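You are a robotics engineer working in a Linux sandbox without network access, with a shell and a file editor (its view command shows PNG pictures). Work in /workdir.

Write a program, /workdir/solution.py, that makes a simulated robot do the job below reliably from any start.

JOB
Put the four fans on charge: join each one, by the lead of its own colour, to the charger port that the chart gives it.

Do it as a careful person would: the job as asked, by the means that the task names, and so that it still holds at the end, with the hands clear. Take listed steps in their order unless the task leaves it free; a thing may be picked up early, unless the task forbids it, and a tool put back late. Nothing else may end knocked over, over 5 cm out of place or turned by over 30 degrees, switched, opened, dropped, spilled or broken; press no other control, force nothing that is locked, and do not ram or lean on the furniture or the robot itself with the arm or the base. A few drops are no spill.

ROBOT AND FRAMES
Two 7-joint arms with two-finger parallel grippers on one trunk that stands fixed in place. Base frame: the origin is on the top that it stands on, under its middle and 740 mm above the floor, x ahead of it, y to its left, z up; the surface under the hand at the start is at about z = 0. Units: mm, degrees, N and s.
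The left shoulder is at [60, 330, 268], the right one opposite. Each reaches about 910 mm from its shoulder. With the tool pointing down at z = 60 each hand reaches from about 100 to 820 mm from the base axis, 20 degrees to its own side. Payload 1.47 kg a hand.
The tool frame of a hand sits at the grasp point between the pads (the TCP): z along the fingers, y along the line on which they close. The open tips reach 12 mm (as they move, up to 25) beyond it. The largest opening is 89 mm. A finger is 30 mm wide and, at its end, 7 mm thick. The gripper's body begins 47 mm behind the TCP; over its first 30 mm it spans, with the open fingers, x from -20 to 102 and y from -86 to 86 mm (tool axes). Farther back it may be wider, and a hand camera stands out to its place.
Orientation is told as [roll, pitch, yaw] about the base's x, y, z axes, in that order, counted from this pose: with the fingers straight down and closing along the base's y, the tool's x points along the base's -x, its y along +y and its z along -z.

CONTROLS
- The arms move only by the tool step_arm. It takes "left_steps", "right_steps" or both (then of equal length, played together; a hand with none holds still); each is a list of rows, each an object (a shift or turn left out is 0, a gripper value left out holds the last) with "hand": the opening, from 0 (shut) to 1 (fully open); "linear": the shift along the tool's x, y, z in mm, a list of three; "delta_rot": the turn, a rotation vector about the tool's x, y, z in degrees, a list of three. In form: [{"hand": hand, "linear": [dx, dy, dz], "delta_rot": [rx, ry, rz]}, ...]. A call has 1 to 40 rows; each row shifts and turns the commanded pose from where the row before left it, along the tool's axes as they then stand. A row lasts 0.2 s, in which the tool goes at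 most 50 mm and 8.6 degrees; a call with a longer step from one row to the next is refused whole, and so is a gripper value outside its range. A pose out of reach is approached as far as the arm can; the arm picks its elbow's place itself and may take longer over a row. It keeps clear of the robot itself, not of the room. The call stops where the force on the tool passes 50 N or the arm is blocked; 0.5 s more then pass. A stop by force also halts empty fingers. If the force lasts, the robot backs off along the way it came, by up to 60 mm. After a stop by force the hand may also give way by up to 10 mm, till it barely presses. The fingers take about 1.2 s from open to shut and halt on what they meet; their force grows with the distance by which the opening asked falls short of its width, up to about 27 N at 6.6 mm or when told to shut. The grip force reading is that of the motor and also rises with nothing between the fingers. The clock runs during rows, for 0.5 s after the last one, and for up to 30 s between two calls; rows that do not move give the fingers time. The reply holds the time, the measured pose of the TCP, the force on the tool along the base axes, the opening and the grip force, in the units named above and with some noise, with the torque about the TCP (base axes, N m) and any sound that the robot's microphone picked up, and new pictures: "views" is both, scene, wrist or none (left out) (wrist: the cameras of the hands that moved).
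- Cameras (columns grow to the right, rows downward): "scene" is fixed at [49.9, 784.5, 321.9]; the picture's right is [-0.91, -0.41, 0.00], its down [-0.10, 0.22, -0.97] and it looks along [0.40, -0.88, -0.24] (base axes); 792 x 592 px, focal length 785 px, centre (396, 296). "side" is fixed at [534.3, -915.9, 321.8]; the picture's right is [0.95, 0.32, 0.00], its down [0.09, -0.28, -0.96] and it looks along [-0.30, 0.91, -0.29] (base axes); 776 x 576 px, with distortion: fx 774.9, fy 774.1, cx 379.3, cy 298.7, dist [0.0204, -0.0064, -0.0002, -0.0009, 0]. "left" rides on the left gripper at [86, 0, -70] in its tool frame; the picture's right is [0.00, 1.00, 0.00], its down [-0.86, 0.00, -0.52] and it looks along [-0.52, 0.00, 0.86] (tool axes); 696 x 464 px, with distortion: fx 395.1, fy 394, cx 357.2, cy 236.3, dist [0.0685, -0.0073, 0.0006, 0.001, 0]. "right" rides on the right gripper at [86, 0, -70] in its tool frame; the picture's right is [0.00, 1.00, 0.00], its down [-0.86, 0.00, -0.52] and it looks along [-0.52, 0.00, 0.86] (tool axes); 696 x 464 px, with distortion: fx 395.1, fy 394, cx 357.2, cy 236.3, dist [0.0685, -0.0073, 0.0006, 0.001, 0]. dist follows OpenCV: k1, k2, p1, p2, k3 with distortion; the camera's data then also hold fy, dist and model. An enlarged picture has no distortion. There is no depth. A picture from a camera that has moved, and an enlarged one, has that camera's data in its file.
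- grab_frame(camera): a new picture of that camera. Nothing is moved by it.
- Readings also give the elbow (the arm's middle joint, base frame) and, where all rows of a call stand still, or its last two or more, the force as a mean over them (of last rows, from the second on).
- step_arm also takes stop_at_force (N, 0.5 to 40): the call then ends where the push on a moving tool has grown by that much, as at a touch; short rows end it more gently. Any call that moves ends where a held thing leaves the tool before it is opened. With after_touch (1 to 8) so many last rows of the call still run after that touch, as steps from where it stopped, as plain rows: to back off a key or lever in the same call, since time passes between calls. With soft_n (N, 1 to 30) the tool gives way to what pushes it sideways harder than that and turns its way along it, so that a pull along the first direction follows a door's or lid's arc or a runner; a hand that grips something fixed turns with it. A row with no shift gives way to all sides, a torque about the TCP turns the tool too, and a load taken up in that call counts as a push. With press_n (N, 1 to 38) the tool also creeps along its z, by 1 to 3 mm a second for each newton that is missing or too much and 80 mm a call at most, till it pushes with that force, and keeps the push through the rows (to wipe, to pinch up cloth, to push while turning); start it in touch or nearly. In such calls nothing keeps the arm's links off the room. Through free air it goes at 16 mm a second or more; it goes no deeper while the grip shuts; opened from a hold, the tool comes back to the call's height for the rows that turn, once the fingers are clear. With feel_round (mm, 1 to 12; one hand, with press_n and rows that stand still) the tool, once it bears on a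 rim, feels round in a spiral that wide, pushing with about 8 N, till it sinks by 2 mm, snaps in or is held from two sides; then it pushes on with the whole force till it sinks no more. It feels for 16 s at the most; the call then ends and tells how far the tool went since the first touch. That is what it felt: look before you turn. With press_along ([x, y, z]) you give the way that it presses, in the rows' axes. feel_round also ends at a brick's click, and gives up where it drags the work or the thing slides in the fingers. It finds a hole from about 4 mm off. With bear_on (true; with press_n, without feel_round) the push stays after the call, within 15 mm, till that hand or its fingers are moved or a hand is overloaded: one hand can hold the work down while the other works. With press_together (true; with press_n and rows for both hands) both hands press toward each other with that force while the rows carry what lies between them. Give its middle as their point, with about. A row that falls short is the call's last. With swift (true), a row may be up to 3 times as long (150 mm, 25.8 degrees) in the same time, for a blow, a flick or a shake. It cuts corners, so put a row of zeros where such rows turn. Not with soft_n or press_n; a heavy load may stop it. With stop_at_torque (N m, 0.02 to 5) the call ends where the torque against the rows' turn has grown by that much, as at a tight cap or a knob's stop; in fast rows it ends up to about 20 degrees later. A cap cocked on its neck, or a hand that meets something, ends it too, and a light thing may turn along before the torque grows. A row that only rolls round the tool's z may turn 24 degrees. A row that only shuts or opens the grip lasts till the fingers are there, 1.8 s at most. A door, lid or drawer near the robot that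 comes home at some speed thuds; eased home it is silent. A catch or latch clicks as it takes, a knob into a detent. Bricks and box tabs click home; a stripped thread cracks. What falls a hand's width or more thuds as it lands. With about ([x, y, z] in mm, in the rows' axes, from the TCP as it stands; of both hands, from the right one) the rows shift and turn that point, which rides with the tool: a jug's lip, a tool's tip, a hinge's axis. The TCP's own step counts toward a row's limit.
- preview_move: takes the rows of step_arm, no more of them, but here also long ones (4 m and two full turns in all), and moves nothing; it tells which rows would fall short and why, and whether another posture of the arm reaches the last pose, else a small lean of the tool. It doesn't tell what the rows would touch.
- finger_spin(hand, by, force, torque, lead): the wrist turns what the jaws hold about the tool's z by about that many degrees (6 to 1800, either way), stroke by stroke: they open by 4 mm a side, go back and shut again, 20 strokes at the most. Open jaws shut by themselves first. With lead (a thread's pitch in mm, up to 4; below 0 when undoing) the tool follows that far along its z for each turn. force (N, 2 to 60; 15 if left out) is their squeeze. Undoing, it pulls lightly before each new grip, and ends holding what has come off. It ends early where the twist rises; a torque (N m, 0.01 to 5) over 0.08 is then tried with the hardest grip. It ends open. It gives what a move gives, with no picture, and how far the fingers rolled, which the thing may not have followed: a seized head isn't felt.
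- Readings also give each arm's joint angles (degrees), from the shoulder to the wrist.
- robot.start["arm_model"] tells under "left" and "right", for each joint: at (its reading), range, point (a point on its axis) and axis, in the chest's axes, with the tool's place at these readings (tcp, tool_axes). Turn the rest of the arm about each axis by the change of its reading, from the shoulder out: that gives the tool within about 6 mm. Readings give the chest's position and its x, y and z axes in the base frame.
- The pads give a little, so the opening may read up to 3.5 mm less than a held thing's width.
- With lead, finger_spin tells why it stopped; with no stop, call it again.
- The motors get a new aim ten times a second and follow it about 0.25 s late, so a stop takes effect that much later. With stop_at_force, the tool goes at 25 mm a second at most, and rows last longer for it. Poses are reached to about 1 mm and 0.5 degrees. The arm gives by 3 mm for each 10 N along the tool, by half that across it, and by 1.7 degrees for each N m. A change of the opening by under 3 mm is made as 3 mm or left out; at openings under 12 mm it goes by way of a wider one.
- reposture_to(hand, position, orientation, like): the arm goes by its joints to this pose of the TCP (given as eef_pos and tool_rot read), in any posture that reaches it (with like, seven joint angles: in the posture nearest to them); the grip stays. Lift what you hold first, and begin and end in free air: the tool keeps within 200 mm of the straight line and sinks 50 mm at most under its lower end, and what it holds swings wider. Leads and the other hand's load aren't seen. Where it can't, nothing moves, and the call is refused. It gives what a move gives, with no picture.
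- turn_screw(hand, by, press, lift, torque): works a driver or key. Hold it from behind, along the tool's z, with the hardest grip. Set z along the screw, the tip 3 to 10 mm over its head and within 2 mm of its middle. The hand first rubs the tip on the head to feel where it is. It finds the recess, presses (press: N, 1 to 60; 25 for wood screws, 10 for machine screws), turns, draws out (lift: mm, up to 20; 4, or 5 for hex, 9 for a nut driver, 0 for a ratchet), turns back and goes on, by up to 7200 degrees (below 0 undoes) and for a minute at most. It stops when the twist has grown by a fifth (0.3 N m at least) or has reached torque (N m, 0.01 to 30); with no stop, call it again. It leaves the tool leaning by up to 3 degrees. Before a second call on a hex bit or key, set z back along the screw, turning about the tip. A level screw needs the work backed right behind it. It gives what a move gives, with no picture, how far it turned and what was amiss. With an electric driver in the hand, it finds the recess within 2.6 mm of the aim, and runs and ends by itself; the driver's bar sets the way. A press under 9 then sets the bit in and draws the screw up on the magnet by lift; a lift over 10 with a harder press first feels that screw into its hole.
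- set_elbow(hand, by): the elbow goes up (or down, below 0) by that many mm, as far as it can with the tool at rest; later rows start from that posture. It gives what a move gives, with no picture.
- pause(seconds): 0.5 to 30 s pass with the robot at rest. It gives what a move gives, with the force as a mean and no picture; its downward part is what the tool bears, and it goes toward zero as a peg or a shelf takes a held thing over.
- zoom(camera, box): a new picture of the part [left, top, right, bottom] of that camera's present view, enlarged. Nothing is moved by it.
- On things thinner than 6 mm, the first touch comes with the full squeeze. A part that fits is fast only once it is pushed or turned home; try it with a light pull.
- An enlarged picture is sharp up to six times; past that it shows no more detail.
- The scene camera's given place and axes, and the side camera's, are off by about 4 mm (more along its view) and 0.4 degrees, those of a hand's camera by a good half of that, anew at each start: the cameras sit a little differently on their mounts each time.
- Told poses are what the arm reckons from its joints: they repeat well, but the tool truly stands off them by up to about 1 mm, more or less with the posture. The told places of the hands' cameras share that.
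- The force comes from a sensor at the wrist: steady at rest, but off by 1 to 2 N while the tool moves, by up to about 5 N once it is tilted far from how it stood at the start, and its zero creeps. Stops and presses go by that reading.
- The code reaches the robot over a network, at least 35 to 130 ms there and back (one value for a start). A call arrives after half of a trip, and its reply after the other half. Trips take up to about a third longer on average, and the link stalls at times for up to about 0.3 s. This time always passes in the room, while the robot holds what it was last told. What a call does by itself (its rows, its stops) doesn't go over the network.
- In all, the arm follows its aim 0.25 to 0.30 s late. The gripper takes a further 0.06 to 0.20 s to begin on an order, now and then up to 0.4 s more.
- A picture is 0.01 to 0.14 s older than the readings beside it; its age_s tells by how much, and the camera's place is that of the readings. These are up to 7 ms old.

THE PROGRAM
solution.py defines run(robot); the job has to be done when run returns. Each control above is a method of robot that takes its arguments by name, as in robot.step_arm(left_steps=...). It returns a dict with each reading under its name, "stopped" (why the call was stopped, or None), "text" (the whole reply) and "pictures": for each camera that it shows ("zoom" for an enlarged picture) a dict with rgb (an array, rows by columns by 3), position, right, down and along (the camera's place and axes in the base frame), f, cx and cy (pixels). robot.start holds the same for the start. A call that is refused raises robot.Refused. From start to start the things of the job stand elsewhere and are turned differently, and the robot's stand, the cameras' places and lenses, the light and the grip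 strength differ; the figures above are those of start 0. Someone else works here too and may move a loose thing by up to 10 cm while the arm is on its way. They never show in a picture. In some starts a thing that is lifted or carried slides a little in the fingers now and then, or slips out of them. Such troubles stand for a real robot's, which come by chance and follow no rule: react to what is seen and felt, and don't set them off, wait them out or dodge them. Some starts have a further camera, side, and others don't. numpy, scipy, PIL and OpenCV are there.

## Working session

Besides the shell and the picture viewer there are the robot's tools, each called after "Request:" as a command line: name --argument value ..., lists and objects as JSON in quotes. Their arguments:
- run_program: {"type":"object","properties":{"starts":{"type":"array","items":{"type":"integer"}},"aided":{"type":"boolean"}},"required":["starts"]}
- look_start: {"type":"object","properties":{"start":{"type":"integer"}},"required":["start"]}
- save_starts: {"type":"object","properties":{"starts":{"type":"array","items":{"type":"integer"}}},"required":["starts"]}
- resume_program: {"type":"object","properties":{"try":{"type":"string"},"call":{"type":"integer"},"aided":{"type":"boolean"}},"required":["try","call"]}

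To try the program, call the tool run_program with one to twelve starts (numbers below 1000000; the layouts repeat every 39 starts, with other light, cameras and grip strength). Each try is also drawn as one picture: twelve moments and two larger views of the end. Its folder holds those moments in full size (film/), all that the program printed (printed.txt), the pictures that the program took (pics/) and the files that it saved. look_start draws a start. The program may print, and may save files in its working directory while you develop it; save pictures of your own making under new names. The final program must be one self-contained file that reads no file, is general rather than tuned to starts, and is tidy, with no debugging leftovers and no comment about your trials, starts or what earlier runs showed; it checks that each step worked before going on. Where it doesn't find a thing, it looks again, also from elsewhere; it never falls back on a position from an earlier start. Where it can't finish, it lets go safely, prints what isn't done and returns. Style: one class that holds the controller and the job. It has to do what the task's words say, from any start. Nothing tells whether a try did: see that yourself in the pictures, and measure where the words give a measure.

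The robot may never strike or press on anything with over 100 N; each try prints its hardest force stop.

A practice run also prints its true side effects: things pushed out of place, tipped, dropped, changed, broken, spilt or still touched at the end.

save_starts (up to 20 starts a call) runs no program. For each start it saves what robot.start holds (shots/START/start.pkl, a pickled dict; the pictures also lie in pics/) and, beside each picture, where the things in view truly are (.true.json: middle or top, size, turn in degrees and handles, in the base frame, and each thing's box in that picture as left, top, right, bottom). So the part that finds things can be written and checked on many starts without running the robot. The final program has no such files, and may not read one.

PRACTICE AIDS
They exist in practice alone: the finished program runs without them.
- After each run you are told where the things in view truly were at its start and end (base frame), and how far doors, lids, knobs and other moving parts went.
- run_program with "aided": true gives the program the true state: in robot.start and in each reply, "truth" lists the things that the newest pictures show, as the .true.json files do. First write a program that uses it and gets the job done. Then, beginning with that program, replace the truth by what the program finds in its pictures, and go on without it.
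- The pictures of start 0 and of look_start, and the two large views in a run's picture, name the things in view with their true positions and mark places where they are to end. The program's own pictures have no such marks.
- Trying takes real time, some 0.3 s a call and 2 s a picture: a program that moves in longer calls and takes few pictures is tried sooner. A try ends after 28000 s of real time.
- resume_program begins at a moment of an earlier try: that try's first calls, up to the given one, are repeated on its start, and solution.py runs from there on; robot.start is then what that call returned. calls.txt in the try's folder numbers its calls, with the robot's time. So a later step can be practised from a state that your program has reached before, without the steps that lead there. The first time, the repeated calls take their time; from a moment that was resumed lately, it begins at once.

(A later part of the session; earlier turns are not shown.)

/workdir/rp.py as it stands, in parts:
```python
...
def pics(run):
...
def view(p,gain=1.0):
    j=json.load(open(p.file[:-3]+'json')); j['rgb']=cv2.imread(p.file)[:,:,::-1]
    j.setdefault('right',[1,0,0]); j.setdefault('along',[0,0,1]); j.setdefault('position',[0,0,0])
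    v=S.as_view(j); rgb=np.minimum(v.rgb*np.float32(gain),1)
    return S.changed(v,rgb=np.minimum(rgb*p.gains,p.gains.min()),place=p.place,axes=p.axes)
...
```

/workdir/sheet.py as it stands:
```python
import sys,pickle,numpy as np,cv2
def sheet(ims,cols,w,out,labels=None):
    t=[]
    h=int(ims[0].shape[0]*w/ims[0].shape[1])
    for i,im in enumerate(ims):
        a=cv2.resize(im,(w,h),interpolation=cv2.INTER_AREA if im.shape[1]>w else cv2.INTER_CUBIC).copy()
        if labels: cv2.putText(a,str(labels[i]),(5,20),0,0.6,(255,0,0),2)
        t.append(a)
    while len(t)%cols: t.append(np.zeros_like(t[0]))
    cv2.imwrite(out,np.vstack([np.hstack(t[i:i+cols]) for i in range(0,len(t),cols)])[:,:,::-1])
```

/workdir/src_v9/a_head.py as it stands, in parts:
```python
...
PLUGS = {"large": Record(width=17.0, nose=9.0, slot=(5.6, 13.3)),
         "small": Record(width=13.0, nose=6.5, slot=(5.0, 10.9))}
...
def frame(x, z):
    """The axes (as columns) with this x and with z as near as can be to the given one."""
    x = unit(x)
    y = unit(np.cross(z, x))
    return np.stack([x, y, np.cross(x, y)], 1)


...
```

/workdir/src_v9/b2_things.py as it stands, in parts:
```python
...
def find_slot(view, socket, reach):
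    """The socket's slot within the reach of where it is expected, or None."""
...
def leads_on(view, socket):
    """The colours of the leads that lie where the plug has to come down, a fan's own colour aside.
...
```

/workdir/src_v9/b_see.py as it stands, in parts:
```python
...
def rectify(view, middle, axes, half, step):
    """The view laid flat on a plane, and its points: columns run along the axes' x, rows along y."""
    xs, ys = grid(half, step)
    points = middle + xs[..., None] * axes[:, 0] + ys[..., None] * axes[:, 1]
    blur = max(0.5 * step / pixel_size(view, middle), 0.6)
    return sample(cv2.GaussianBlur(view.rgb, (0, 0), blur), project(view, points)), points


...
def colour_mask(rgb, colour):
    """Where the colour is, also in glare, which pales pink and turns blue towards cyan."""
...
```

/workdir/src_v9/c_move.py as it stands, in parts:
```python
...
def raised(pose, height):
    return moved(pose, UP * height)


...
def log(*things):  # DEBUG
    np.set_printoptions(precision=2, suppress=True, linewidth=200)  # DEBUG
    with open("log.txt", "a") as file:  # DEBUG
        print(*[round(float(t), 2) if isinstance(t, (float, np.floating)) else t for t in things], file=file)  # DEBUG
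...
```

```bash
cd /workdir; cat > m65.py <<'E'
import glob,re,sys,numpy as np,cv2,solution as S,rp
from sheet import sheet
out=[];n=0
for run in sorted(glob.glob('runs/03[2-4]_*')):
    run=run[5:]
    L=open('runs/'+run+'/log.txt').read().split('\n')
    for p in rp.pics(run):
        if p.key and p.key[1]=='large' and p.next.strip().startswith('own'):
            s=next(l for l in L[p.line::-1] if l.startswith('   socket'))
            place=np.array(re.findall(r'\[(.*?)\]',s)[0].split(),float)
            v=rp.view(p); sock=S.Record(kind='large',colour=p.key[0],place=place,axes=np.eye(3))
            slot=S.find_slot(v,sock,5) or sock
            base=S.leads_on(v,slot)
            hang=[S.leads_on(v,S.raised(slot,h))-{p.key[0]} for h in (4,8,12)]
            n+=1
            if not base and any(hang):
                nxt=next((l for l in L[p.line:] if l.startswith('   pushed') and 'True' in l),'')
                print(run,p.key,p.file.split('/')[-1],hang,nxt[:90]); out.append((p.file,run[4:]+p.key[0]))
print(n,len(out))
sheet([cv2.imread(f)[:,:,::-1] for f,_ in out[:20]],5,320,'v/o.png',[t for _,t in out[:20]])
E
python m65.py
```

```text
032_start146 ('pink', 'large') 1628_zoom.png [{'teal'}, {'teal'}, set()]    pushed [ 0.   -0.06] True -0.84 1.69 15.6 -8.67 [-0.18  0.01  0.43] -0.4
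032_start156 ('pink', 'large') 814_zoom.png [{'yellow'}, set(), set()]    pushed [0.   1.39] True -0.57 1.41 15.1 -8.78 [-1.03  0.14  0.32] -0.8
032_start211 ('teal', 'large') 999_zoom.png [set(), {'yellow'}, set()]    pushed [ 0.   -0.02] True -2.09 1.5 16.0 -10.06 [-1.16  0.29 -0.96] -0.3
033_start185 ('blue', 'large') 426_zoom.png [set(), set(), {'yellow'}]    pushed [ 0.   -0.73] True -1.48 2.21 15.0 -9.53 [-0.27 -0.66 -0.33] -0.6
033_start185 ('pink', 'large') 672_zoom.png [set(), {'blue'}, set()]    pushed [0.   0.36] True -1.14 1.76 14.7 -7.8 [0.28 0.6  1.4 ] -0.5
034_start31 ('blue', 'large') 797_zoom.png [set(), {'yellow'}, {'yellow'}]    pushed [0.   0.24] True -1.79 1.47 15.1 -9.89 [ 0.58 -0.54 -0.79] -2.1
034_start33 ('pink', 'large') 503_zoom.png [set(), set(), {'yellow'}]    pushed [ 0.   -1.36] True -1.64 1.6 14.7 -9.04 [0.61 0.16 0.06] 0.3
034_start36 ('blue', 'large') 811_zoom.png [set(), {'yellow'}, set()]    pushed [ 0.  -1.2] True -1.29 2.06 15.3 -9.65 [-1.21 -0.25 -0.45] -0.7
034_start38 ('yellow', 'large') 755_zoom.png [set(), set(), {'blue'}]    pushed [ 0.   -0.23] True -1.5 1.78 14.6 -8.55 [-0.37  0.44  0.55] -0.7
152 9
```

```bash
cd /workdir; sed -n 950,1300p solution.py
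```

```text
    """The robot's controls, the planning of its moves, and the job.

    A key is a plug's colour and kind; it also names the socket that the plug belongs in.
    """

    def __init__(self, robot):
        self.robot = robot
        self.state = robot.start
        self.calls = 0  # DEBUG
        self.truth = {}  # DEBUG
        chest, chest_axes = np.array(self.state["chest position"]), np.array(self.state["chest axes"])
        self.chain = {h: arm_chain(self.state["arm_model"][h], chest, chest_axes) for h in HANDS}
        self.lens = {h: self.in_tool(h, as_view(self.state["pictures"][h])) for h in HANDS}
        self.gains = {h: np.ones(3, np.float32) for h in HANDS}
        self.solids = robot_solids(self.chain.values())
        self.solids += [prism(picture["position"], [40, 40, 40])
                        for name, picture in self.state["pictures"].items() if name not in HANDS]
        self.columns = {h: prism(chain.points[0] * [1, 1, 0], [0, 0, chain.points[0][2]], rounding=COLUMN_KEEP_OUT)
                        for h, chain in self.chain.items()}
        self.furniture = [prism([550, 0, 0], [400, 450, 210]), prism([730, 0, 0], [250, 450, 290]),
                          prism([830, 0, 0], [200, 2000, 2000])]
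        self.random = np.random.default_rng(0)
        self.fans, self.ports, self.chart, self.sockets = {}, None, None, {}
        self.seated, self.jammed = set(), {}
        self.known_seats = {}
        self.last_seen = {}
        self.mishaps, self.balked = [], []
        self.out_of_reach = {h: [] for h in HANDS}
        self.depth_error = dict.fromkeys(HANDS, 0.0)
        self.leads = np.empty((0, 3))
        self.held = None
        self.popped = False

    # -----------------------------------------------------------------------------------------
    # Readings and controls

    def act(self, control, **arguments):
        """Works a control, and notices if a plug is pulled out or lost meanwhile."""
        self.state = getattr(self.robot, control)(**arguments)
        self.calls += 1  # DEBUG
        if self.state["time"] > 2600: raise KeyboardInterrupt  # DEBUG
        heard = [line for line in self.state["text"].split("\n") if "heard" in line]  # DEBUG
        if heard or self.state["stopped"]: log("      #", self.calls, control, heard, str(self.state["stopped"])[:150])  # DEBUG
        self.popped |= self.heard("pop")
        held = self.held
        if held and ("left the tool" in str(self.state["stopped"]) or self.opening(held.hand) < held.across - PAD_GIVE):
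            log("   LOST", self.pose(held.hand).place, self.opening(held.hand))  # DEBUG
            self.held, self.last_seen[held.key] = None, self.pose(held.hand).place
            self.set_opening(held.hand, held.across + 12)
            self.lift(held.hand, 30)
            raise Setback("it slipped out of the fingers")

    def heard(self, sound):
        return any("heard" in line and sound in line for line in self.state["text"].splitlines())

    def pose(self, hand):
        angles = Rotation.from_euler("xyz", self.state[f"{hand}_tool_rot"], degrees=True)
        return Record(place=np.array(self.state[f"{hand}_eef_pos"]), axes=angles.as_matrix() @ FINGERS_DOWN)

    def joints(self, hand):
        return np.radians(self.state[f"{hand}_joint angles"])

    def force(self, hand):
        return np.array(self.state[f"{hand}_force"])

    def opening(self, hand):
        return self.state[f"{hand}_grip_width"]

    def in_tool(self, hand, pose):
        return compose(inverted(self.pose(hand)), pose)

    def distance(self, hand, pose):
        return np.linalg.norm(self.pose(hand).place - pose.place)

    def set_opening(self, hand, width):
        self.act("step_arm", **{f"{hand}_steps": [{"hand": float(np.clip(width / FULL_OPENING, 0, 1))}]})

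    def trace(self, hand, poses, **options):
        """Moves the tool through the poses, a row for each; tells whether it was stopped or fell short."""
        rows = [{"linear": ((after.place - before.place) @ before.axes).tolist(),
                 "delta_rot": np.degrees(turn_between(before.axes, after.axes)).tolist()}
                for before, after in zip([self.pose(hand)] + poses, poses)]
        for first in range(0, len(rows), 40):
            self.act("step_arm", **{f"{hand}_steps": rows[first:first + 40]}, **options)
            if self.state["stopped"]:
                return True
        fell_short = self.distance(hand, poses[-1]) > 6
        if fell_short:
            log("   short", poses[-1].place, self.pose(hand).place - poses[-1].place, self.state["text"][:300].replace("\n", " "))  # DEBUG
            self.note_out_of_reach(hand, poses[-1].place)
        return fell_short

    def note_out_of_reach(self, hand, place):
        self.out_of_reach[hand].append(place)
        self.known_seats.clear()

    def glide(self, hand, goal, step=30.0, still=0, **options):
        """Moves the tool along a straight line, then rests some rows; tells whether it was stopped."""
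        now = self.pose(hand)
        twist = turn_between(now.axes, goal.axes)
        count = int(max(self.distance(hand, goal) / step, np.linalg.norm(twist) / 0.12)) + 1
        poses = [Record(place=now.place + share * (goal.place - now.place), axes=now.axes @ turn(share * twist))
                 for share in np.arange(1, count + 1) / count]
        return self.trace(hand, poses + [goal] * still, **options)

    def settle(self, hand, goal):
        """Moves the tool to the pose, and corrects what it is off sideways; tells whether it met something."""
        for _ in range(3):
            if self.glide(hand, goal, step=8, still=2, stop_at_force=10):
                return True
            if np.linalg.norm((self.pose(hand).place - goal.place)[:2]) < 0.35:
                break
        return False

    def lift(self, hand, height, step=30.0):
        self.glide(hand, raised(self.pose(hand), height), step)

    def rest(self):
        self.act("pause", seconds=0.5)

    def taken(self, hand, picture):
        """A picture of the resting hand's camera as a view, with its true colours and the camera's true place."""
        view, camera = as_view(picture), compose(self.pose(hand), self.lens[hand])
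        self.calls += 1  # DEBUG
        log("      pic", self.calls, hand, "cam", camera.place.round(3).tolist(), camera.axes.round(6).tolist())  # DEBUG
        rgb = np.minimum(view.rgb * self.gains[hand], self.gains[hand].min())
        return changed(view, rgb=rgb, place=camera.place, axes=camera.axes)

    def picture(self, hand):
        self.rest()
        return self.taken(hand, self.robot.grab_frame(camera=hand)["pictures"][hand])

    def close_up(self, hand, point, radius):
        """An enlarged picture of what lies within the radius of the point."""
        self.rest()
        camera = compose(self.pose(hand), self.lens[hand])
        size = np.array(camera.rgb.shape[1::-1])
        half = size * np.clip(radius / pixel_size(camera, point) / size[1], 1 / 12, 1 / 2)
        middle = np.clip(project(camera, point), half, size - half)
        box = np.round(np.concatenate([middle - half, middle + half])).astype(int).tolist()
        reply = self.robot.zoom(camera=hand, box=box); self.truth = {t["name"]: t for t in (reply.get("truth") or [])}  # DEBUG
        return self.taken(hand, reply["pictures"]["zoom"])  # DEBUG
        return self.taken(hand, self.robot.zoom(camera=hand, box=box)["pictures"]["zoom"])

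    # -----------------------------------------------------------------------------------------
    # Planning and making free moves

    def obstacles(self):
        """Everything that stands on the bench, with the plugs that are already in their sockets."""
        standing = [prism(self.sockets[key].place + UP * 22, [5, 9, 22], self.sockets[key].axes)
                    for key in self.seated]
        return self.solids + self.furniture + standing

    def anchor(self, key):
        """Where the other end of the plug's lead is plugged in, or None."""
        return self.sockets[other_end(key)].place if other_end(key) in self.seated else None

    def hand_room(self, place, axes, opening):
        """How far a hand in each of these poses stays from the obstacles."""
        spheres = hand_spheres(opening)
        middles = place[..., None, :] + spheres[:, :3] @ axes.swapaxes(-1, -2)
        return (distance_to([*self.obstacles(), *self.columns.values()], middles) - spheres[:, 3]).min(-1)

    def covering(self, hand, joints, opening):
        """The middles and radii of the spheres that cover the hand, then the arm, in these postures."""
        tcp, tool, points, _ = forward(self.chain[hand], joints)
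        spheres = hand_spheres(opening)
        links, link_radii = arm_spheres(points)
        middles = np.concatenate([tcp[..., None, :] + spheres[:, :3] @ tool.swapaxes(-1, -2), links], -2)
        return middles, np.concatenate([spheres[:, 3], link_radii])

    def clearance(self, hand, joints, opening, alone=False):
        """How far the arm stays from everything else in each posture; alone: the other arm aside."""
        middles, radii = self.covering(hand, joints, opening)
        points = forward(self.chain[hand], joints)[2]
        of_hand = np.arange(len(radii)) < len(hand_spheres(opening))
        gaps = [distance_to(self.obstacles(), middles) - radii, middles[..., 2] - radii]
        gaps += [distance_to([column], middles[..., of_hand, :]) - radii[of_hand] - OTHER_ARM_MARGIN * (owner != hand)
                 for owner, column in self.columns.items()]
        for share in (0.35, 0.7):
            upper_arm = points[..., 1, None, :] * (1 - share) + points[..., 2, None, :] * share
            gaps.append(np.linalg.norm(middles[..., of_hand, :] - upper_arm, axis=-1) - radii[of_hand] - 50)
        if not alone:
            other = other_hand(hand)
            theirs, their_radii = self.covering(other, self.joints(other), self.opening(other))
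            big, their_big = radii > 12, their_radii > 12
            apart = np.linalg.norm(middles[..., big, None, :] - theirs[their_big], axis=-1)
            gaps.append((apart - radii[big, None] - their_radii[their_big] - 20).min(-1))
        return np.concatenate(gaps, -1).min(-1)

    def postures(self, hand, pose, opening, drop=0.0, alone=False):
        """Postures that hold the pose, and the same pose lower by drop; with how awkward each is."""
        chain, position, tool = self.chain[hand], pose.place, pose.axes
        if self.hand_room(position - UP * drop, tool, opening) < 0:
            return NO_POSTURES
        seeds = self.random.uniform(np.radians([-40, -80, -110, 70, -80, 30, -180]),
                                    np.radians([150, 70, 50, 160, 80, 130, 180]), (48, 7))
        joints, arrived = inverse(chain, np.vstack([seeds, self.joints(hand)]), position, tool)
        joints = joints[arrived]
        joints[:, 6] = (joints[:, 6] + np.pi) % (2 * np.pi) - np.pi
        cost, lower = np.zeros(len(joints)), joints
        failures = sum(np.linalg.norm((position - place)[:2]) < 50 for place in self.out_of_reach[hand])
        for depth in sorted({0.0, drop / 2, drop}):
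            if not len(joints):
                break
            lower, arrived = inverse(chain, lower, position - UP * depth, tool)
            gap, margin = self.clearance(hand, lower, opening, alone), joint_margin(chain, lower)
            cost = np.maximum(cost, 8 * np.maximum(0.3 - margin, 0) + 8 * np.maximum(lower[:, 3] - 2.75, 0)
                              + 4 * np.maximum(0.6 - lower[:, 5], 0))
            fit = arrived & (gap > 0) & (margin > 0.07) & (lower[:, 3] < 2.97) & (lower[:, 5] > 0.15)
            joints, lower, cost = joints[fit], lower[fit], cost[fit]
        return joints, cost + failures + 0.25 * np.linalg.norm(joints[:, :6] - EASY_POSTURE, axis=1)

    def in_straight_reach(self, hand, goals):
        """For each pose, whether the hand gets there along a straight line without hitting anything."""
        chain, now, opening = self.chain[hand], self.pose(hand), self.opening(hand)
        shifts = np.array([goal.place - now.place for goal in goals])
        twists = np.array([turn_between(now.axes, goal.axes) for goal in goals])
        joints, fit = np.tile(self.joints(hand), (len(goals), 1)), np.ones(len(goals), bool)
        least = min(0.0, self.clearance(hand, joints[0], opening) - 0.5)
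        for share in np.linspace(0, 1, 13)[1:]:
            joints, arrived = inverse(chain, joints, now.place + share * shifts, now.axes @ turn(share * twists), 8)
            fit &= (arrived & (self.clearance(hand, joints, opening) > least)
                    & (joint_margin(chain, joints) > 0.03) & (joints[:, 3] < 2.97))
        return fit

    @staticmethod
    def effort(start, goal):
        """What a move between postures costs."""
        return 0.25 * np.linalg.norm(goal - start, axis=-1)

    def route(self, hand, start, goal, opening, alone=False):
        """Postures to pass through so that the TCP goes over an arch, or straight, and hits nothing.

        A held lead whose other end is plugged in is left slack on the way.
        """
        chain = self.chain[hand]
        anchor = self.anchor(self.held.key) if self.held and self.held.hand == hand else None
        ends = forward(chain, np.stack([start, goal]))[0]
        count = int(max(np.abs(goal - start).max() / 0.12, np.linalg.norm(ends[1] - ends[0]) / 20, 4)) + 1
        share = np.linspace(0, 1, count)[:, None]
        least = min(0.0, self.clearance(hand, start, opening, alone) - 0.5)
        for lift in (60, 130, 0) if ends[:, 2].min() < 240 and count > 5 else (0, 60, 130):
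            line = ends[0] + share * (ends[1] - ends[0]) + UP * lift * np.minimum(1, 4 * np.minimum(share, 1 - share))
            if anchor is not None:
                stretch = np.linalg.norm(line - anchor, axis=1)
                if stretch.max() > max(SLACK_REACH, stretch[0] + 10, stretch[-1] + 10):
                    continue
            path, arrived = inverse(chain, start + share * (goal - start), line)
            if not (arrived.all() and np.abs(np.diff(path, axis=0)).max() < 0.4 and path[1:, 3].max() < 3.0
                    and joint_margin(chain, path[1:]).min() > 0.01
                    and self.clearance(hand, path, opening, alone).min() > least):
                continue
            stops, at = [], 0
            while at < count - 1:
                for to in range(count - 1, at, -1):
                    cut = np.linspace(path[at], path[to], to - at + 1)
                    stray = forward(chain, cut)[0] - line[at:to + 1]
                    if (np.abs(stray).max() < 35 and stray[:, 2].min() > -10 - lift / 4
                            and self.clearance(hand, cut, opening, alone).min() > least):
                        break
                stops.append(path[to])
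                at = to
            return stops
        return None

    def follow(self, hand, stops):
        """Goes through the postures, by rows where the arm refuses; tells whether it came to the last."""
        for joints in stops:
            count = int(np.abs(joints - self.joints(hand)) @ [20, 20, 14, 14, 8, 8, 8]) + 3
            tcp, tool, _, _ = forward(self.chain[hand], np.linspace(self.joints(hand), joints, count))
            poses = [Record(place=place, axes=axes) for place, axes in zip(tcp[1:], tool[1:])]
            angles = Rotation.from_matrix(tool[-1] @ FINGERS_DOWN).as_euler("xyz", degrees=True)
            try:
                self.act("reposture_to", hand=hand, position=tcp[-1].tolist(), orientation=angles.tolist(),
                         like=np.degrees(joints).tolist())
            except self.robot.Refused:
                log("   refused", hand, tcp[-1].round(), np.degrees(joints).round(), str(sys.exc_info()[1])[:200])  # DEBUG
                self.trace(hand, poses)
            log("      at", self.calls, hand, self.state["time"], tcp[-1].round(), np.degrees(joints).round(), np.abs(np.degrees(self.joints(hand) - joints)).max().round(), self.force(hand))  # DEBUG
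            if self.state["stopped"] or self.distance(hand, poses[-1]) > 8:
                log("   astray", self.distance(hand, poses[-1]), self.state["text"][:300].replace("\n", " "))  # DEBUG
                self.note_out_of_reach(hand, forward(self.chain[hand], stops[-1])[0])
                return False
        return True

    def travel(self, hand, goals, costs):
        """Takes the hand to the best of these postures that it can get to, an empty one if need be by its home."""
        if self.go_straight(hand, goals, costs):
            return True
        if self.held or not len(goals) or not self.go_home(hand):
            return False
        return self.go_straight(hand, goals, costs) or self.go_round(hand, goals[costs.argmin()])

    def go_straight(self, hand, goals, costs):
        """Takes the hand to the best of these postures that has a route from where it is."""
        ranked = goals[np.argsort(costs + self.effort(self.joints(hand), goals))[:16]]
        routes = (self.route(hand, self.joints(hand), goal, self.opening(hand)) for goal in ranked)
        return any(self.follow(hand, stops) for stops in islice(filter(None, routes), 3))

    def go_round(self, hand, goal):
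        """Takes the hand to the posture by way of another one, high over the bench."""
        chain, start, opening = self.chain[hand], self.joints(hand), self.opening(hand)
        vias = goal + self.random.uniform(0, 0.7, (600, 1)) * (start - goal) + self.random.normal(0, 0.35, (600, 7))
        vias = vias[(joint_margin(chain, vias) > 0.1) & (vias[:, 3] < 2.9) & (forward(chain, vias)[0][:, 2] > 200)
                    & (self.clearance(hand, vias, opening) > 15)]
        for via in vias[np.argsort(self.effort(start, vias) + self.effort(vias, goal))[:20]]:
            if (onward := self.route(hand, via, goal, opening)) and (first := self.route(hand, start, via, opening)):
                log("   round", np.degrees(via).round())  # DEBUG
                return self.follow(hand, first + onward)
        return False

    def go_home(self, hand):
        """Takes the hand out of the way, up at its own side and with the elbow outward."""
        def elbow_inward(joints):
            points = forward(self.chain[hand], joints)[2]
            return np.maximum(SIDE[hand] * (points[..., 0, 1] - points[..., 3, 1]) + 30, 0)

        home = Record(place=np.array([300.0, SIDE[hand] * 500, 350]), axes=FINGERS_DOWN)
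        if self.distance(hand, home) < 10 and elbow_inward(self.joints(hand)) < 25:
            return True
        for rise in (0, 60, 60):
            if rise:
                self.lift(hand, rise)
            turned = [changed(home, axes=upright(angle) @ home.axes) for angle in np.radians([0, 90, 180, 270])]
            goals, costs = joined(self.postures(hand, pose, FULL_OPENING) for pose in turned)
            if self.go_straight(hand, goals, costs + elbow_inward(goals) / 15):
                return True
        return False

    def look_at(self, hand, point, distance, headings=(0.0,), slant=0.0):
        """Brings the hand's camera to face the point from above; gives its picture, or None.

        A heading is the way from the camera towards the fingers; slant tips the view that way.
        """
        self.go_home(other_hand(hand))
        found = []
        for heading in headings:
            along = level(heading) * np.sin(slant) - UP * np.cos(slant)
            camera = Record(place=point - distance * along, axes=frame(np.cross(UP, level(heading)), along))
            found.append(self.postures(hand, compose(camera, inverted(self.lens[hand])), FULL_OPENING + 20))
        if not self.travel(hand, *joined(found)):
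            return None
        return self.picture(hand)

    # -----------------------------------------------------------------------------------------
    # Getting to know the bench

    def calibrate(self, hand):
        """Finds the camera's colour cast and its true place on the hand."""
        images = [self.lens[hand].rgb]
```

```bash
cd /workdir; cat > m65.py <<'E'
import glob,re,sys,numpy as np,cv2,solution as S,rp
from sheet import sheet
out=[];n=0
def hanging(view,slot):
    nose=S.PLUGS[slot.kind].nose
    axes=S.frame(S.UP,slot.axes[:,0])
    flat,_=S.rectify(view,slot.place+S.UP*(S.NOSE_HOVER+nose/2),axes,(nose/2+2,S.PLUGS[slot.kind].width/2),S.PATCH_STEP)
    return {c:round(float(S.colour_mask(flat,c).mean()),2) for c in S.COLOURS if c!=slot.colour}
for run in sorted(glob.glob('runs/03[2-4]_*')):
    run=run[5:]
    L=open('runs/'+run+'/log.txt').read().split('\n')
    for p in rp.pics(run):
        if p.key and p.key[1]=='large' and p.next.strip().startswith('own'):
            s=next(l for l in L[p.line::-1] if l.startswith('   socket'))
            place=np.array(re.findall(r'\[(.*?)\]',s)[0].split(),float)
            v=rp.view(p); sock=S.Record(kind='large',colour=p.key[0],place=place,axes=np.eye(3))
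            slot=S.find_slot(v,sock,5) or sock
            base=S.leads_on(v,slot)
            hang=hanging(v,slot)
            n+=1
            if not base and max(hang.values())>0.03:
                nxt=next((l for l in L[p.line:] if l.startswith('   pushed') and 'True' in l),'')
                print(run,p.key,p.file.split('/')[-1],hang,nxt[:90]); out.append((p.file,run[4:]+p.key[0]))
print(n,len(out))
sheet([cv2.imread(f)[:,:,::-1] for f,_ in out[:20]],5,320,'v/o.png',[t for _,t in out[:20]])
E
python m65.py
```

```text
032_start146 ('pink', 'large') 1628_zoom.png {'teal': 0.28, 'yellow': 0.0, 'blue': 0.0}    pushed [ 0.   -0.06] True -0.84 1.69 15.6 -8.67 [-0.18  0.01  0.43] -0.4
032_start156 ('pink', 'large') 814_zoom.png {'teal': 0.0, 'yellow': 0.06, 'blue': 0.0}    pushed [0.   1.39] True -0.57 1.41 15.1 -8.78 [-1.03  0.14  0.32] -0.8
032_start211 ('teal', 'large') 999_zoom.png {'pink': 0.0, 'yellow': 0.07, 'blue': 0.0}    pushed [ 0.   -0.02] True -2.09 1.5 16.0 -10.06 [-1.16  0.29 -0.96] -0.3
032_start211 ('blue', 'large') 1150_zoom.png {'pink': 0.0, 'teal': 0.25, 'yellow': 0.0}    pushed [ 0.   -0.99] True -0.64 1.8 14.6 -8.43 [-0.64 -0.24  0.77] -0.2
032_start289 ('yellow', 'large') 1153_zoom.png {'pink': 0.0, 'teal': 0.0, 'blue': 0.29}    pushed [ 0.   -2.03] True -1.25 1.87 12.9 -8.6 [-1.39 -0.46  0.6 ] 0.7
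032_start94 ('yellow', 'large') 1379_zoom.png {'pink': 0.0, 'teal': 0.0, 'blue': 0.11}    pushed [ 0.   -1.43] True -1.23 1.98 16.2 -9.6 [-1.98  0.08 -0.5 ] 0.8
033_start185 ('blue', 'large') 426_zoom.png {'pink': 0.0, 'teal': 0.0, 'yellow': 0.13}    pushed [ 0.   -0.73] True -1.48 2.21 15.0 -9.53 [-0.27 -0.66 -0.33] -0.6
033_start185 ('pink', 'large') 672_zoom.png {'teal': 0.0, 'yellow': 0.0, 'blue': 0.04}    pushed [0.   0.36] True -1.14 1.76 14.7 -7.8 [0.28 0.6  1.4 ] -0.5
034_start31 ('blue', 'large') 797_zoom.png {'pink': 0.0, 'teal': 0.0, 'yellow': 0.34}    pushed [0.   0.24] True -1.79 1.47 15.1 -9.89 [ 0.58 -0.54 -0.79] -2.1
034_start32 ('blue', 'large') 793_zoom.png {'pink': 0.0, 'teal': 0.0, 'yellow': 0.08}    pushed [ 0.   -1.74] True -1.92 1.39 14.9 -9.61 [-1.9  -0.41 -0.51] 1.2
034_start328 ('yellow', 'large') 1265_zoom.png {'pink': 0.0, 'teal': 0.0, 'blue': 0.41}    pushed [ 0.   -0.71] True -1.38 1.72 17.2 -8.26 [-1.09  0.51  1.84] -1.1
034_start33 ('pink', 'large') 503_zoom.png {'teal': 0.0, 'yellow': 0.05, 'blue': 0.0}    pushed [ 0.   -1.36] True -1.64 1.6 14.7 -9.04 [0.61 0.16 0.06] 0.3
034_start36 ('blue', 'large') 811_zoom.png {'pink': 0.0, 'teal': 0.0, 'yellow': 0.16}    pushed [ 0.  -1.2] True -1.29 2.06 15.3 -9.65 [-1.21 -0.25 -0.45] -0.7
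034_start38 ('yellow', 'large') 755_zoom.png {'pink': 0.0, 'teal': 0.0, 'blue': 0.05}    pushed [ 0.   -0.23] True -1.5 1.78 14.6 -8.55 [-0.37  0.44  0.55] -0.7
152 14
```

View /workdir/v/o.png

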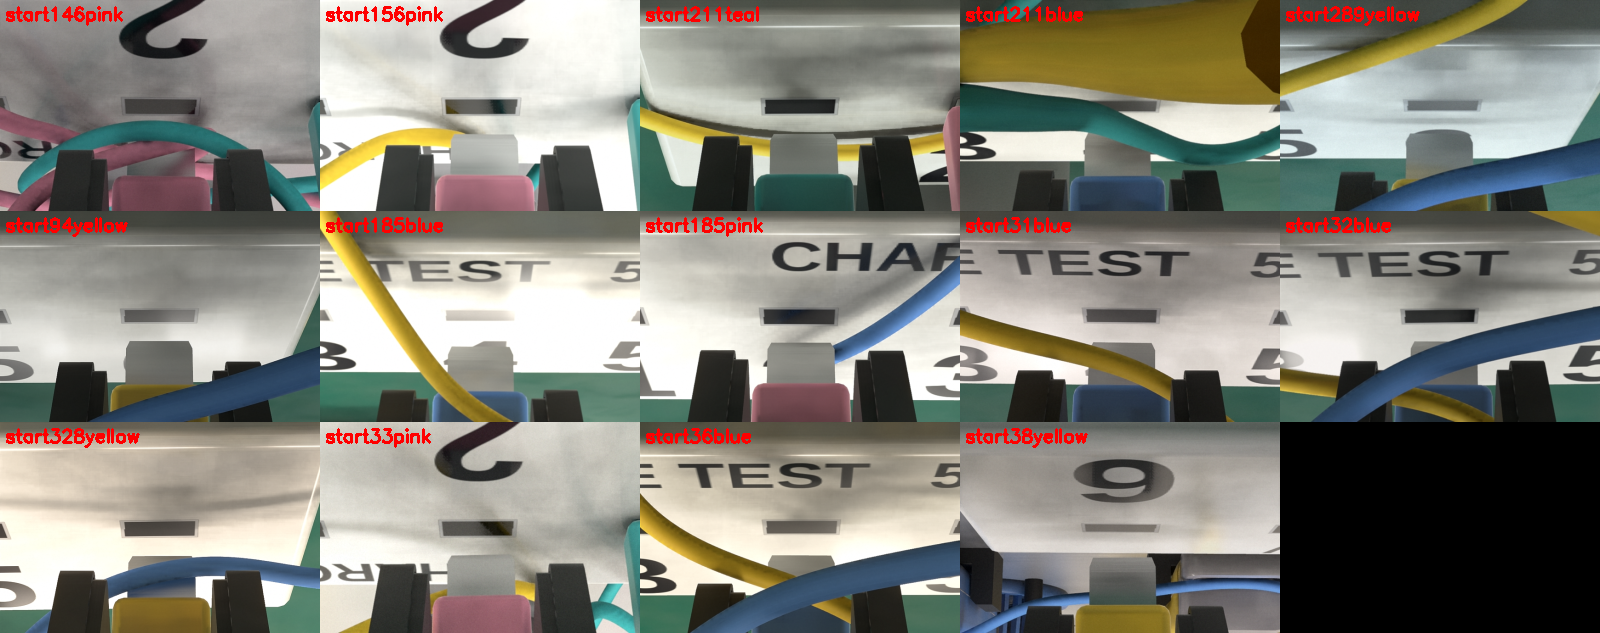

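```bash
cd /workdir; sed -n 1297,1672p solution.py
```

```text
    def calibrate(self, hand):
        """Finds the camera's colour cast and its true place on the hand."""
        images = [self.lens[hand].rgb]
        for x, y in ((330, 400), (250, 480), (330, 250)):
            view = self.look_at(hand, np.array([x, SIDE[hand] * y, 0.0]), 450)
            if view is None:
                continue
            images.append(view.rgb)
            lens = fitted_lens(changed(self.lens[hand], rgb=np.max(images, 0)))
            if lens is not None:
                self.lens[hand], self.gains[hand] = lens, white_balance(images)
                log("mount", hand, lens.place, np.degrees(turn_between(np.eye(3), lens.axes)), self.gains[hand])  # DEBUG
                return
        raise Setback(f"the {hand} camera's place could not be checked")

    def survey(self, colours, charger):
        """Finds the fans of these colours and, if asked, the charger; so it knows each plug's socket."""
        colours = list(colours)
        spots = [(x, y * sign) for x, y in ((440, 90), (330, 90), (500, 220), (380, 280)) for sign in (1, -1)]
        for across, (x, y) in product((1, -1), spots):
            view = self.look_at(hand_near((x, across * y)), np.array([x, y, 0.0]), 500, slant=np.radians(20))
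            if view is None:
                continue
            if charger and (ports := find_ports(view)):
                self.ports, charger = ports, False
            found = {colour: fan for colour in colours if (fan := find_fan(view, colour))}
            self.fans.update(found)
            colours = [colour for colour in colours if colour not in found]
            log("survey", x, y, self.ports and self.ports[0].place, {c: (f.place, np.degrees(heading_of(f.axes[:, 0])).round(1)) for c, f in found.items()})  # DEBUG
            if not colours and not charger:
                break
        else:
            raise Setback("the charger and the four fans were not all found")
        self.chart = self.chart or self.find_chart()
        for colour, fan in self.fans.items():
            self.sockets[colour, "small"] = fan
            self.sockets[colour, "large"] = changed(self.ports[self.chart.ports[colour] - 1], colour=colour)
        self.furniture = furniture_solids(self.fans.values(), self.ports, self.chart)
        self.known_seats.clear()

    def find_chart(self):
        """Reads the chart that stands behind the fans."""
        middle = np.mean([fan.place for fan in self.fans.values()], 0) * [1, 1, 0]
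        heading = heading_of(sum(fan.axes[:, 0] for fan in self.fans.values()))
        looks = ((135, 0, 58), (135, 90, 50), (135, -90, 50), (220, 0, 58), (135, 0, 40))
        for across, (back, aside, slant) in product((1, -1), looks):
            foot = middle + upright(heading) @ [back, aside, 0]
            view = self.look_at(hand_near(across * foot), foot - chart_axes(heading)[:, 1] * 190, 440, [heading], np.radians(slant))
            chart = view and read_chart(view, foot, heading)
            log("chart", chart)  # DEBUG
            if chart:
                return chart
        raise Setback("the chart could not be read")

    def look_over(self, hand, x, y):
        """A picture of the bench around this point; close to the robot, the camera looks back at it."""
        heading, slant = (0, 8) if x > 150 else (180, 28)
        return self.look_at(hand, np.array([x, y, 0.0]), 400, np.radians(heading + np.array([0, 25, -25])), np.radians(slant))

    def in_plain_view(self, view, points):
        """Whether no obstacle stands between the camera and each of these points of the bench."""
        sights = at_height(view, points[..., None, :], np.arange(5.0, 80, 8)[:, None])
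        return distance_to(self.obstacles(), sights).min(-1) > 1

    def loose_plugs(self, view, key, middle, half):
        """The plugs of the key's colour that lie in plain view on the bench."""
        kinds = [kind for colour, kind in (key, other_end(key)) if (colour, kind) not in self.seated]
        return [plug for plug in find_plugs(view, key[0], kinds, middle, half) if self.in_plain_view(view, body_middle(plug))]

    def place_of(self, key, guess):
        """Where a plug is in its socket, or where it was last seen; failing that, the guess."""
        return self.sockets[key].place if key in self.seated else self.last_seen.get(key, guess)

    def search(self, key):
        """Looks over the bench from one place after another until it sees the plug; or None."""
        colour, kind = key
        side = np.sign(self.fans[colour].place[1] - np.mean([fan.place[1] for fan in self.fans.values()]))
        spots = [(x, y * sign) for sign in (side, -side)
                 for x, y in ((330, 330), (190, 170), (190, 480), (60, 170), (60, 490), (520, 400), (330, 90))]
        if key in self.last_seen:
            x, y, _ = self.last_seen[key]
            spots[:0] = [(max(x + ahead, 190), y + aside) for ahead, aside in ((60, 0), (120, 90), (120, -90))]
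        doubtful, traces = [], [self.sockets[key].place[None]]
        for x, y in spots:
            view = self.look_over(hand_near((x, y)), x, y)
            if view is None:
                continue
            plugs = self.loose_plugs(view, key, seen_middle(view, 0), (380, 400))
            for plug in plugs: log("   seen", plug.colour, plug.kind, plug.flat, plug.place, np.degrees(heading_of(plug.axes[:, 0])), plug.all)  # DEBUG
            others = [plug for plug in plugs if plug.kind != kind and plug.support > 0.75]
            if others:
                self.last_seen[other_end(key)] = others[0].place
            told_apart = others or other_end(key) in self.seated
            plug = max((plug for plug in plugs if plug.kind == kind and (plug.flat or told_apart)),
                       key=lambda plug: plug.support, default=None)
            if plug and (plug.support > 0.75 or any(np.linalg.norm(plug.place - place) < 6 for place in doubtful)):
                self.last_seen[key] = plug.place
                self.leads = coloured_points(view, COLOURS)
                return plug
            doubtful += [plug.place] if plug else []
            points = coloured_points(view, [colour])
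            traces.append(points[self.in_plain_view(view, points)])
        traces = np.vstack(traces)
        far = np.linalg.norm(traces - self.place_of(other_end(key), self.sockets[other_end(key)].place), axis=1)
        near = np.linalg.norm(traces - (doubtful or [self.last_seen.get(key, np.inf)])[-1], axis=1)
        self.last_seen[key] = traces[near.argmin() if near.min() < 60 else np.argsort(far)[int(0.98 * len(far))]]
        return None

    def pieces_of_lead(self, key):
        """Places where the plug's lead can be pinched, near the plug and away from other leads."""
        end = self.last_seen[key]
        hand, middle = hand_near(end), np.array([max(end[0] + 80, 200), end[1], 0.0])
        views = [self.look_over(hand, middle[0] + x, middle[1] + y) for x, y in ((0, 0), (80, 0), (30, -100 * SIDE[hand]))]
        views = [view for view in views if view]
        points = lead_points(views, key[0], middle, self.fans[key[0]]) if len(views) > 1 else []
        if len(points) < 20:
            return []
        self.leads = coloured_points(views[0], COLOURS)
        pieces = [piece for piece in cord_pieces(points, end) if 20 < piece.along < 260]
        log("   pieces", len(points), end, [(body_middle(p).round(), round(p.along), round(np.degrees(heading_of(p.axes[:, 0])))) for p in pieces])  # DEBUG
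        return sorted(pieces, key=lambda piece: abs(piece.along - 45) + 20 * max(14 - self.apart_from_leads(piece, body_middle(piece)), 0))

    def apart_from_leads(self, thing, points):
        """How far the points are from the leads and plugs that were last seen, this thing aside."""
        x, y, _ = ((self.leads - thing.place) @ thing.axes).T
        others = self.leads[(np.abs(x + 30) > 45) | (np.abs(y) > thing.across / 2 + 5)]
        return cKDTree(others[:, :2]).query(points[..., :2])[0]

    def went_wrong(self, thing):
        """Whether an earlier attempt at a thing in this place came to nothing."""
        return any(np.linalg.norm(body_middle(thing) - place) < 8 for place in self.mishaps)

    # -----------------------------------------------------------------------------------------
    # Picking up and laying down

    def seat_postures(self, hand, plug, grip):
        """For both ways round, the postures from which the plug goes straight down into its socket."""
        key = plug.colour, plug.kind
        case = hand, key, plug.flat, grip.tilt, frozenset(self.seated)
        if case not in self.known_seats:
            tools = seated_tools(self.sockets[key], changed(plug, **vars(inverted(grip))))
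            self.known_seats[case] = [
                self.postures(hand, raised(tool, SOCKET_HOVER), plug.across + 9, SOCKET_HOVER, alone=True)
                if self.hand_room(tool.place, tool.axes, plug.across) > 0 else NO_POSTURES for tool in tools]
        return self.known_seats[case]

    def pick_options(self, thing, for_socket):
        """Hands, grips and postures that pick the thing, if asked so that it can go in; the cheapest first."""
        options = []
        for hand in HANDS:
            for rank, grip in enumerate(seating_grips(thing) if for_socket else carrying_grips(thing)):
                seats, seat_costs = joined(self.seat_postures(hand, thing, grip)) if for_socket else NO_POSTURES
                if for_socket and not len(seats):
                    continue
                picks, costs = self.postures(hand, raised(compose(thing, grip), PICK_HOVER),
                                             thing.across + 8, PICK_HOVER, alone=True)
                across = max(0, -SIDE[hand] * thing.place[1])
                costs = costs + (0.25 * rank + across / 200 if for_socket else 0.1 * rank + across / 70)
                onward = [None] * len(picks)
                if for_socket:
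                    further = seat_costs + self.effort(picks[:, None], seats)
                    costs, onward = costs + further.min(1), seats[further.argmin(1)]
                options += [Record(cost=costs[i], hand=hand, grip=grip, pick=picks[i], seat=onward[i])
                            for i in np.argsort(costs)[:6]]
        return sorted(options, key=lambda option: option.cost)

    def pick_plans(self, thing, for_socket):
        """The options to pick the thing that have a route on to the socket, if one is needed."""
        for option in self.pick_options(thing, for_socket)[:40]:
            if not for_socket or self.route(option.hand, option.pick, option.seat, thing.across + 1, alone=True):
                log("   plan", option.hand, np.degrees(option.grip.tilt), option.cost, np.degrees(option.pick).round(), for_socket and np.degrees(option.seat).round())  # DEBUG
                yield option

    def side_view(self, hand, point):
        """A close picture of the point between the fingers from a little aside, if there is room; or None."""
        now = self.pose(hand)
        for aside in (40, -40, 25, -25):
            goal, opening = shifted(now, [0, aside, 0]), 1.45 * abs(aside) + 16
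            room = self.hand_room(np.array([now.place, goal.place]), now.axes, opening)
            if room.min() > 0 and self.in_straight_reach(hand, [goal])[0]:
                before = self.opening(hand)
                self.set_opening(hand, opening)
                self.glide(hand, goal, step=20)
                view = self.close_up(hand, point, 36)
                self.glide(hand, now, step=20)
                self.set_opening(hand, before)
                return view
        return None

    def look_again(self, hand, key, thing):
        """The thing as it lies now: a plug and its neck are looked at from close by, and from two sides."""
        if thing.along:
            return neck_of(self.look_again(hand, key, thing.plug)) if thing.plug else thing
        view = self.close_up(hand, body_middle(thing), 36)
        fits = [fit_lying(view, thing)] + self.loose_plugs(view, key, body_middle(thing), (50, 50))
        seen = max((fit for fit in fits if fit.kind == thing.kind), key=lambda fit: fit.support)
        log("   lying", seen.flat, seen.support, seen.place)  # DEBUG
        if seen.support > 0.4 and (aside := self.side_view(hand, body_middle(seen))):
            seen = fit_askew([view, aside], seen)
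            t = self.truth.get(f"{seen.kind} {seen.colour} plug")  # DEBUG
            log("   stereo", *seen.raw, t and (90 - t["tilt"], t["centre"][2]))  # DEBUG
        log("   close", seen.kind, seen.flat, seen.place, np.degrees(heading_of(seen.axes[:, 0])), np.degrees(seen.axes[2, 0]), seen.support)  # DEBUG
        if seen.support < 0.6:
            raise Awkward("it did not lie where it had been seen")
        self.last_seen[key] = seen.place
        return seen

    def hover_over(self, key, thing, for_socket):
        """Brings a hand over the thing; tells the plan that it follows, and the thing as it lies now."""
        for _ in range(4):
            for plan in islice(self.pick_plans(thing, for_socket), 6 if for_socket else 14):
                self.go_home(other_hand(plan.hand))
                self.set_opening(plan.hand, thing.across + 18)
                if self.travel(plan.hand, plan.pick[None], np.zeros(1)):
                    break
            else:
                raise Awkward("no hand can take it where it lies")
            planned, thing = thing, self.look_again(plan.hand, key, thing)
            if (thing.flat == planned.flat and np.linalg.norm(thing.place - planned.place) < 5
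                    and thing.axes[:, 0] @ planned.axes[:, 0] > 0.995):
                return plan, thing
        raise Awkward("it did not lie still")

    def straddle(self, hand, grasp, opening, deeper):
        """Lowers the open fingers until they touch; tells how far they stay above the grasp."""
        self.set_opening(hand, opening)
        if not (self.settle(hand, raised(grasp, 18)) or self.glide(hand, raised(grasp, 5), step=4, stop_at_force=6)):
            self.glide(hand, raised(grasp, -deeper), step=1, stop_at_force=4)
        miss = self.pose(hand).place - grasp.place
        log("   touch", miss, self.force(hand))  # DEBUG
        return miss[2] if np.linalg.norm(miss[:2]) < 3 else np.inf

    def take(self, key, thing, for_socket=False):
        """Pinches a plug or a piece of its lead and lifts it; if asked, so that it can go into its socket."""
        plan, thing = self.hover_over(key, thing, for_socket)
        hand, grasp = plan.hand, compose(thing, plan.grip)
        hover, posture = self.pose(hand), self.joints(hand)
        roughly_seen = thing.along and not thing.plug
        roomy = roughly_seen and self.hand_room(grasp.place, grasp.axes, 22) > 0 and self.apart_from_leads(thing, body_middle(thing)) > 12
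        above = self.straddle(hand, grasp, 22 if roomy else thing.across + 8, 12 if roughly_seen else 5)
        reached = above < (5.0 if roughly_seen else 3.8)
        if reached:
            self.lift(hand, 0.5 if thing.along else 1.5)
            self.set_opening(hand, 0)
            log("   shut", self.pose(hand).place - grasp.place, self.force(hand), self.opening(hand))  # DEBUG
        if not (reached and thing.across - PAD_GIVE < self.opening(hand) < thing.across + 1.5):
            self.picture(hand)  # DEBUG
            if reached:
                self.set_opening(hand, max(thing.across, self.opening(hand)) + 8)
            self.glide(hand, hover, step=15)
            raise Awkward("the fingers did not close on it" if reached else "something lay in the fingers' way")
        place = self.in_tool(hand, thing).place * [1, 0, 1]
        self.held = changed(thing, key=key, hand=hand, place=place, axes=plan.grip.axes.T, grip=plan.grip,
                            posture=posture, as_it_lay=thing)
        self.lift(hand, PICK_HOVER if for_socket else 22, step=20)

    def check_hold(self):
        """Measures anew how far along and to the side the plug sits in the fingers."""
        hand, guess = self.held.hand, self.held
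        view = self.in_tool(hand, self.close_up(hand, body_middle(compose(self.pose(hand), guess)), 28))
        fit = fit_plug([view], guess, [5, 2, 0.05, 0.002, 0.002, 0.005], [6, 3, 1.5, 0.8, 0.6])
        t = self.truth.get(f"{guess.kind} {guess.colour} plug")  # DEBUG
        log("   tight", compose(inverted(guess), fit).place, fit.support, t and (compose(inverted(compose(self.pose(hand), fit)), Record(place=np.array(t["centre"]), axes=np.eye(3))).place, t["tilt"]))  # DEBUG
        if fit.support > 0.35:
            self.held = fit

    def free_spots(self, roll=0.0):
        """Poses of the tool that lay the plug down well, each with the plug as it then lies; the best first.

        A plug that is drawn by its lead trails straight behind the hand, and is not drawn across the
        charger away from its fan. A lead that is plugged in stays slack, and is not drawn in under
        the fans' handles. A plug on its side falls flat if it is let go with a roll.
        """
        held, anchor, now = self.held, self.anchor(self.held.key), self.pose(self.held.hand)
        fan = self.fans[held.key[0]]
        xs, ys = grid((210, 540), 30)
        middles = np.stack([xs + 340, ys, 0 * xs], -1).reshape(-1, 3)
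        if held.along:
            centre = np.mean([port.place[1] for port in self.ports])
            sides = np.sign(np.array([now.place[1], fan.place[1]]) - centre)
            middles = middles[np.isin(np.sign(middles[:, 1] - centre), sides)]
        cluttered = np.maximum(35 - self.apart_from_leads(held.as_it_lay, middles), 0)
        spots = []
        for heading in np.radians(np.arange(0, 360, 20)):
            plug = lying_plug(*held.key, held.flat or roll != 0, np.zeros(3), heading)
            tools = [compose(plug, grip) for grip in seating_grips(plug)[::2]]
            room = np.minimum(np.max([self.hand_room(middles + tool.place + UP * 3, tool.axes, 30) for tool in tools], 0),
                              distance_to(self.obstacles(), middles + plug.place) - 20)
            if held.along:
                rest = changed(now, place=-level(heading) * (held.along - BODY_LENGTH / 2))
                trail = (self.last_seen[held.key] - middles) * [1, 1, 0]
                usable = trail @ level(heading) > np.maximum(0.95 * np.linalg.norm(trail, axis=1), 40)
            else:
                rest = compose(changed(plug, axes=plug.axes @ turn([roll, 0, 0])), inverted(held))
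                usable = self.hand_room(middles + rest.place, rest.axes, held.across + 9) > 0
            places = (middles + rest.place) * [1, 1, 0] + UP * now.place[2]
            usable &= places[:, 0] > 60
            natural, stretch = level(np.pi), 0.0
            if anchor is not None:
                stretch = np.linalg.norm(places - anchor, axis=1) + held.along
                usable &= stretch < max(SLACK_REACH, np.linalg.norm(now.place - anchor) + held.along)
                usable &= (places - fan.place) @ fan.axes[:, 0] < max((now.place - fan.place) @ fan.axes[:, 0], -HANDLE_LENGTH) + 25
                natural = unit((middles - anchor) * [1, 1, 0])
            costs = (np.linalg.norm(places - now.place, axis=1) / 250 - 0.7 * natural @ level(heading)
                     + 0.3 * np.linalg.norm(turn_between(now.axes, rest.axes)) + np.maximum(40 - room, 0) / 25
                     + cluttered / 12 + np.maximum(stretch - 0.8 * SLACK_REACH, 0) / 35
                     + self.random.uniform(0, 0.3, len(room)))
            spots += [Record(cost=costs[i], tool=changed(rest, place=places[i]), plug=moved(plug, middles[i]))
                      for i in np.flatnonzero(usable & (room > 5))]
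        return sorted(spots, key=lambda spot: spot.cost)[:400]

    def hardship(self, plug):
        """What it costs at the worst to take a plug to its socket, if it turns a little as it is let go."""
        worst = 0.0
        for twist in (0.0, 0.3, -0.3):
            options = self.pick_options(changed(plug, axes=upright(twist) @ plug.axes), True)
            if not options and not twist:
                return np.inf
            worst = max(worst, options[0].cost if options else HARD_COST)
        return worst

    def would_snag(self, goal):
        """Whether the straight way there leads the hand under a lead that arches out of a seated plug."""
        arches = [prism(self.sockets[key].place, [0, 0, ARCH_HEIGHT], rounding=ARCH_RADIUS) for key in self.seated]
        gaps = distance_to(arches, np.linspace(self.pose(self.held.hand).place, goal, 15))
        return gaps.min() < min(gaps[0] - 5, 0)

    def rated_spots(self, roll):
        """Some unlike spots in straight reach, each with how hard it is to take the plug to its socket from there."""
        spots, rated = [spot for spot in self.free_spots(roll) if not self.would_snag(spot.tool.place)], []
        for spot in spots and compress(spots, self.in_straight_reach(self.held.hand, [spot.tool for spot in spots])):
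            if not any(np.linalg.norm(spot.plug.place - other.plug.place) < 65
                       and spot.plug.axes[:, 0] @ other.plug.axes[:, 0] > 0.9 for other in rated):
                rated.append(changed(spot, hardship=self.hardship(spot.plug)))
                if rated[-1].hardship < EASY_COST or len(rated) == 14:
                    break
        log("   spots", roll, np.array([spot.hardship for spot in rated]))  # DEBUG
        return rated

    def best_spot(self):
        """The spot from which the plug goes to its socket most easily, toppled if it must be; or None."""
        rated = self.rated_spots(0.0)
        if not self.held.flat and all(spot.hardship > HARD_COST for spot in rated):
            rated += self.rated_spots(TOPPLING_ROLL) + self.rated_spots(-TOPPLING_ROLL)
        return min(rated, key=lambda spot: min(spot.hardship, 2 * HARD_COST) * self.random.uniform(0.9, 1.1), default=None)

    def carry_into_the_open(self):
        """Takes what is held over an arch to one of the free spots, and lower there; tells whether that worked."""
        held, hand = self.held, self.held.hand
        spots, turns = self.free_spots(), np.radians([0, 90, 180, 270] if held.along else [0])
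        poses = [changed(spot.tool, axes=upright(angle) @ spot.tool.axes)
                 for spot in spots[::len(spots) // 16 + 1] for angle in turns]
        if not (poses and self.travel(hand, *joined(self.postures(hand, pose, 30, 50) for pose in poses))):
            return False
        log("   carried", self.pose(hand).place)  # DEBUG
        self.glide(hand, raised(self.pose(hand), -50), step=5, stop_at_force=4)
        self.last_seen[held.key] = self.pose(hand).place
        return True

    def lay_down(self):
        """Moves what is held, low over the bench, to a free spot and lets it go there."""
        held, hand = self.held, self.held.hand
        spot = self.best_spot()
        if spot is None:
            self.lift(hand, 50)
            spot = self.best_spot() or self.carry_into_the_open() and self.best_spot()
        if spot:
            log("   lay", spot.plug.place, np.degrees(heading_of(spot.plug.axes[:, 0])), spot.tool.place, spot.plug.flat, held.flat)  # DEBUG
            self.glide(hand, spot.tool, step=5, stop_at_force=5)
            self.last_seen[held.key] = spot.plug.place
            log("   laid", self.pose(hand).place - spot.tool.place, self.force(hand))  # DEBUG
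        self.set_down()

    def set_down(self):
        """Lowers what is held until it touches, and lets it go."""
```

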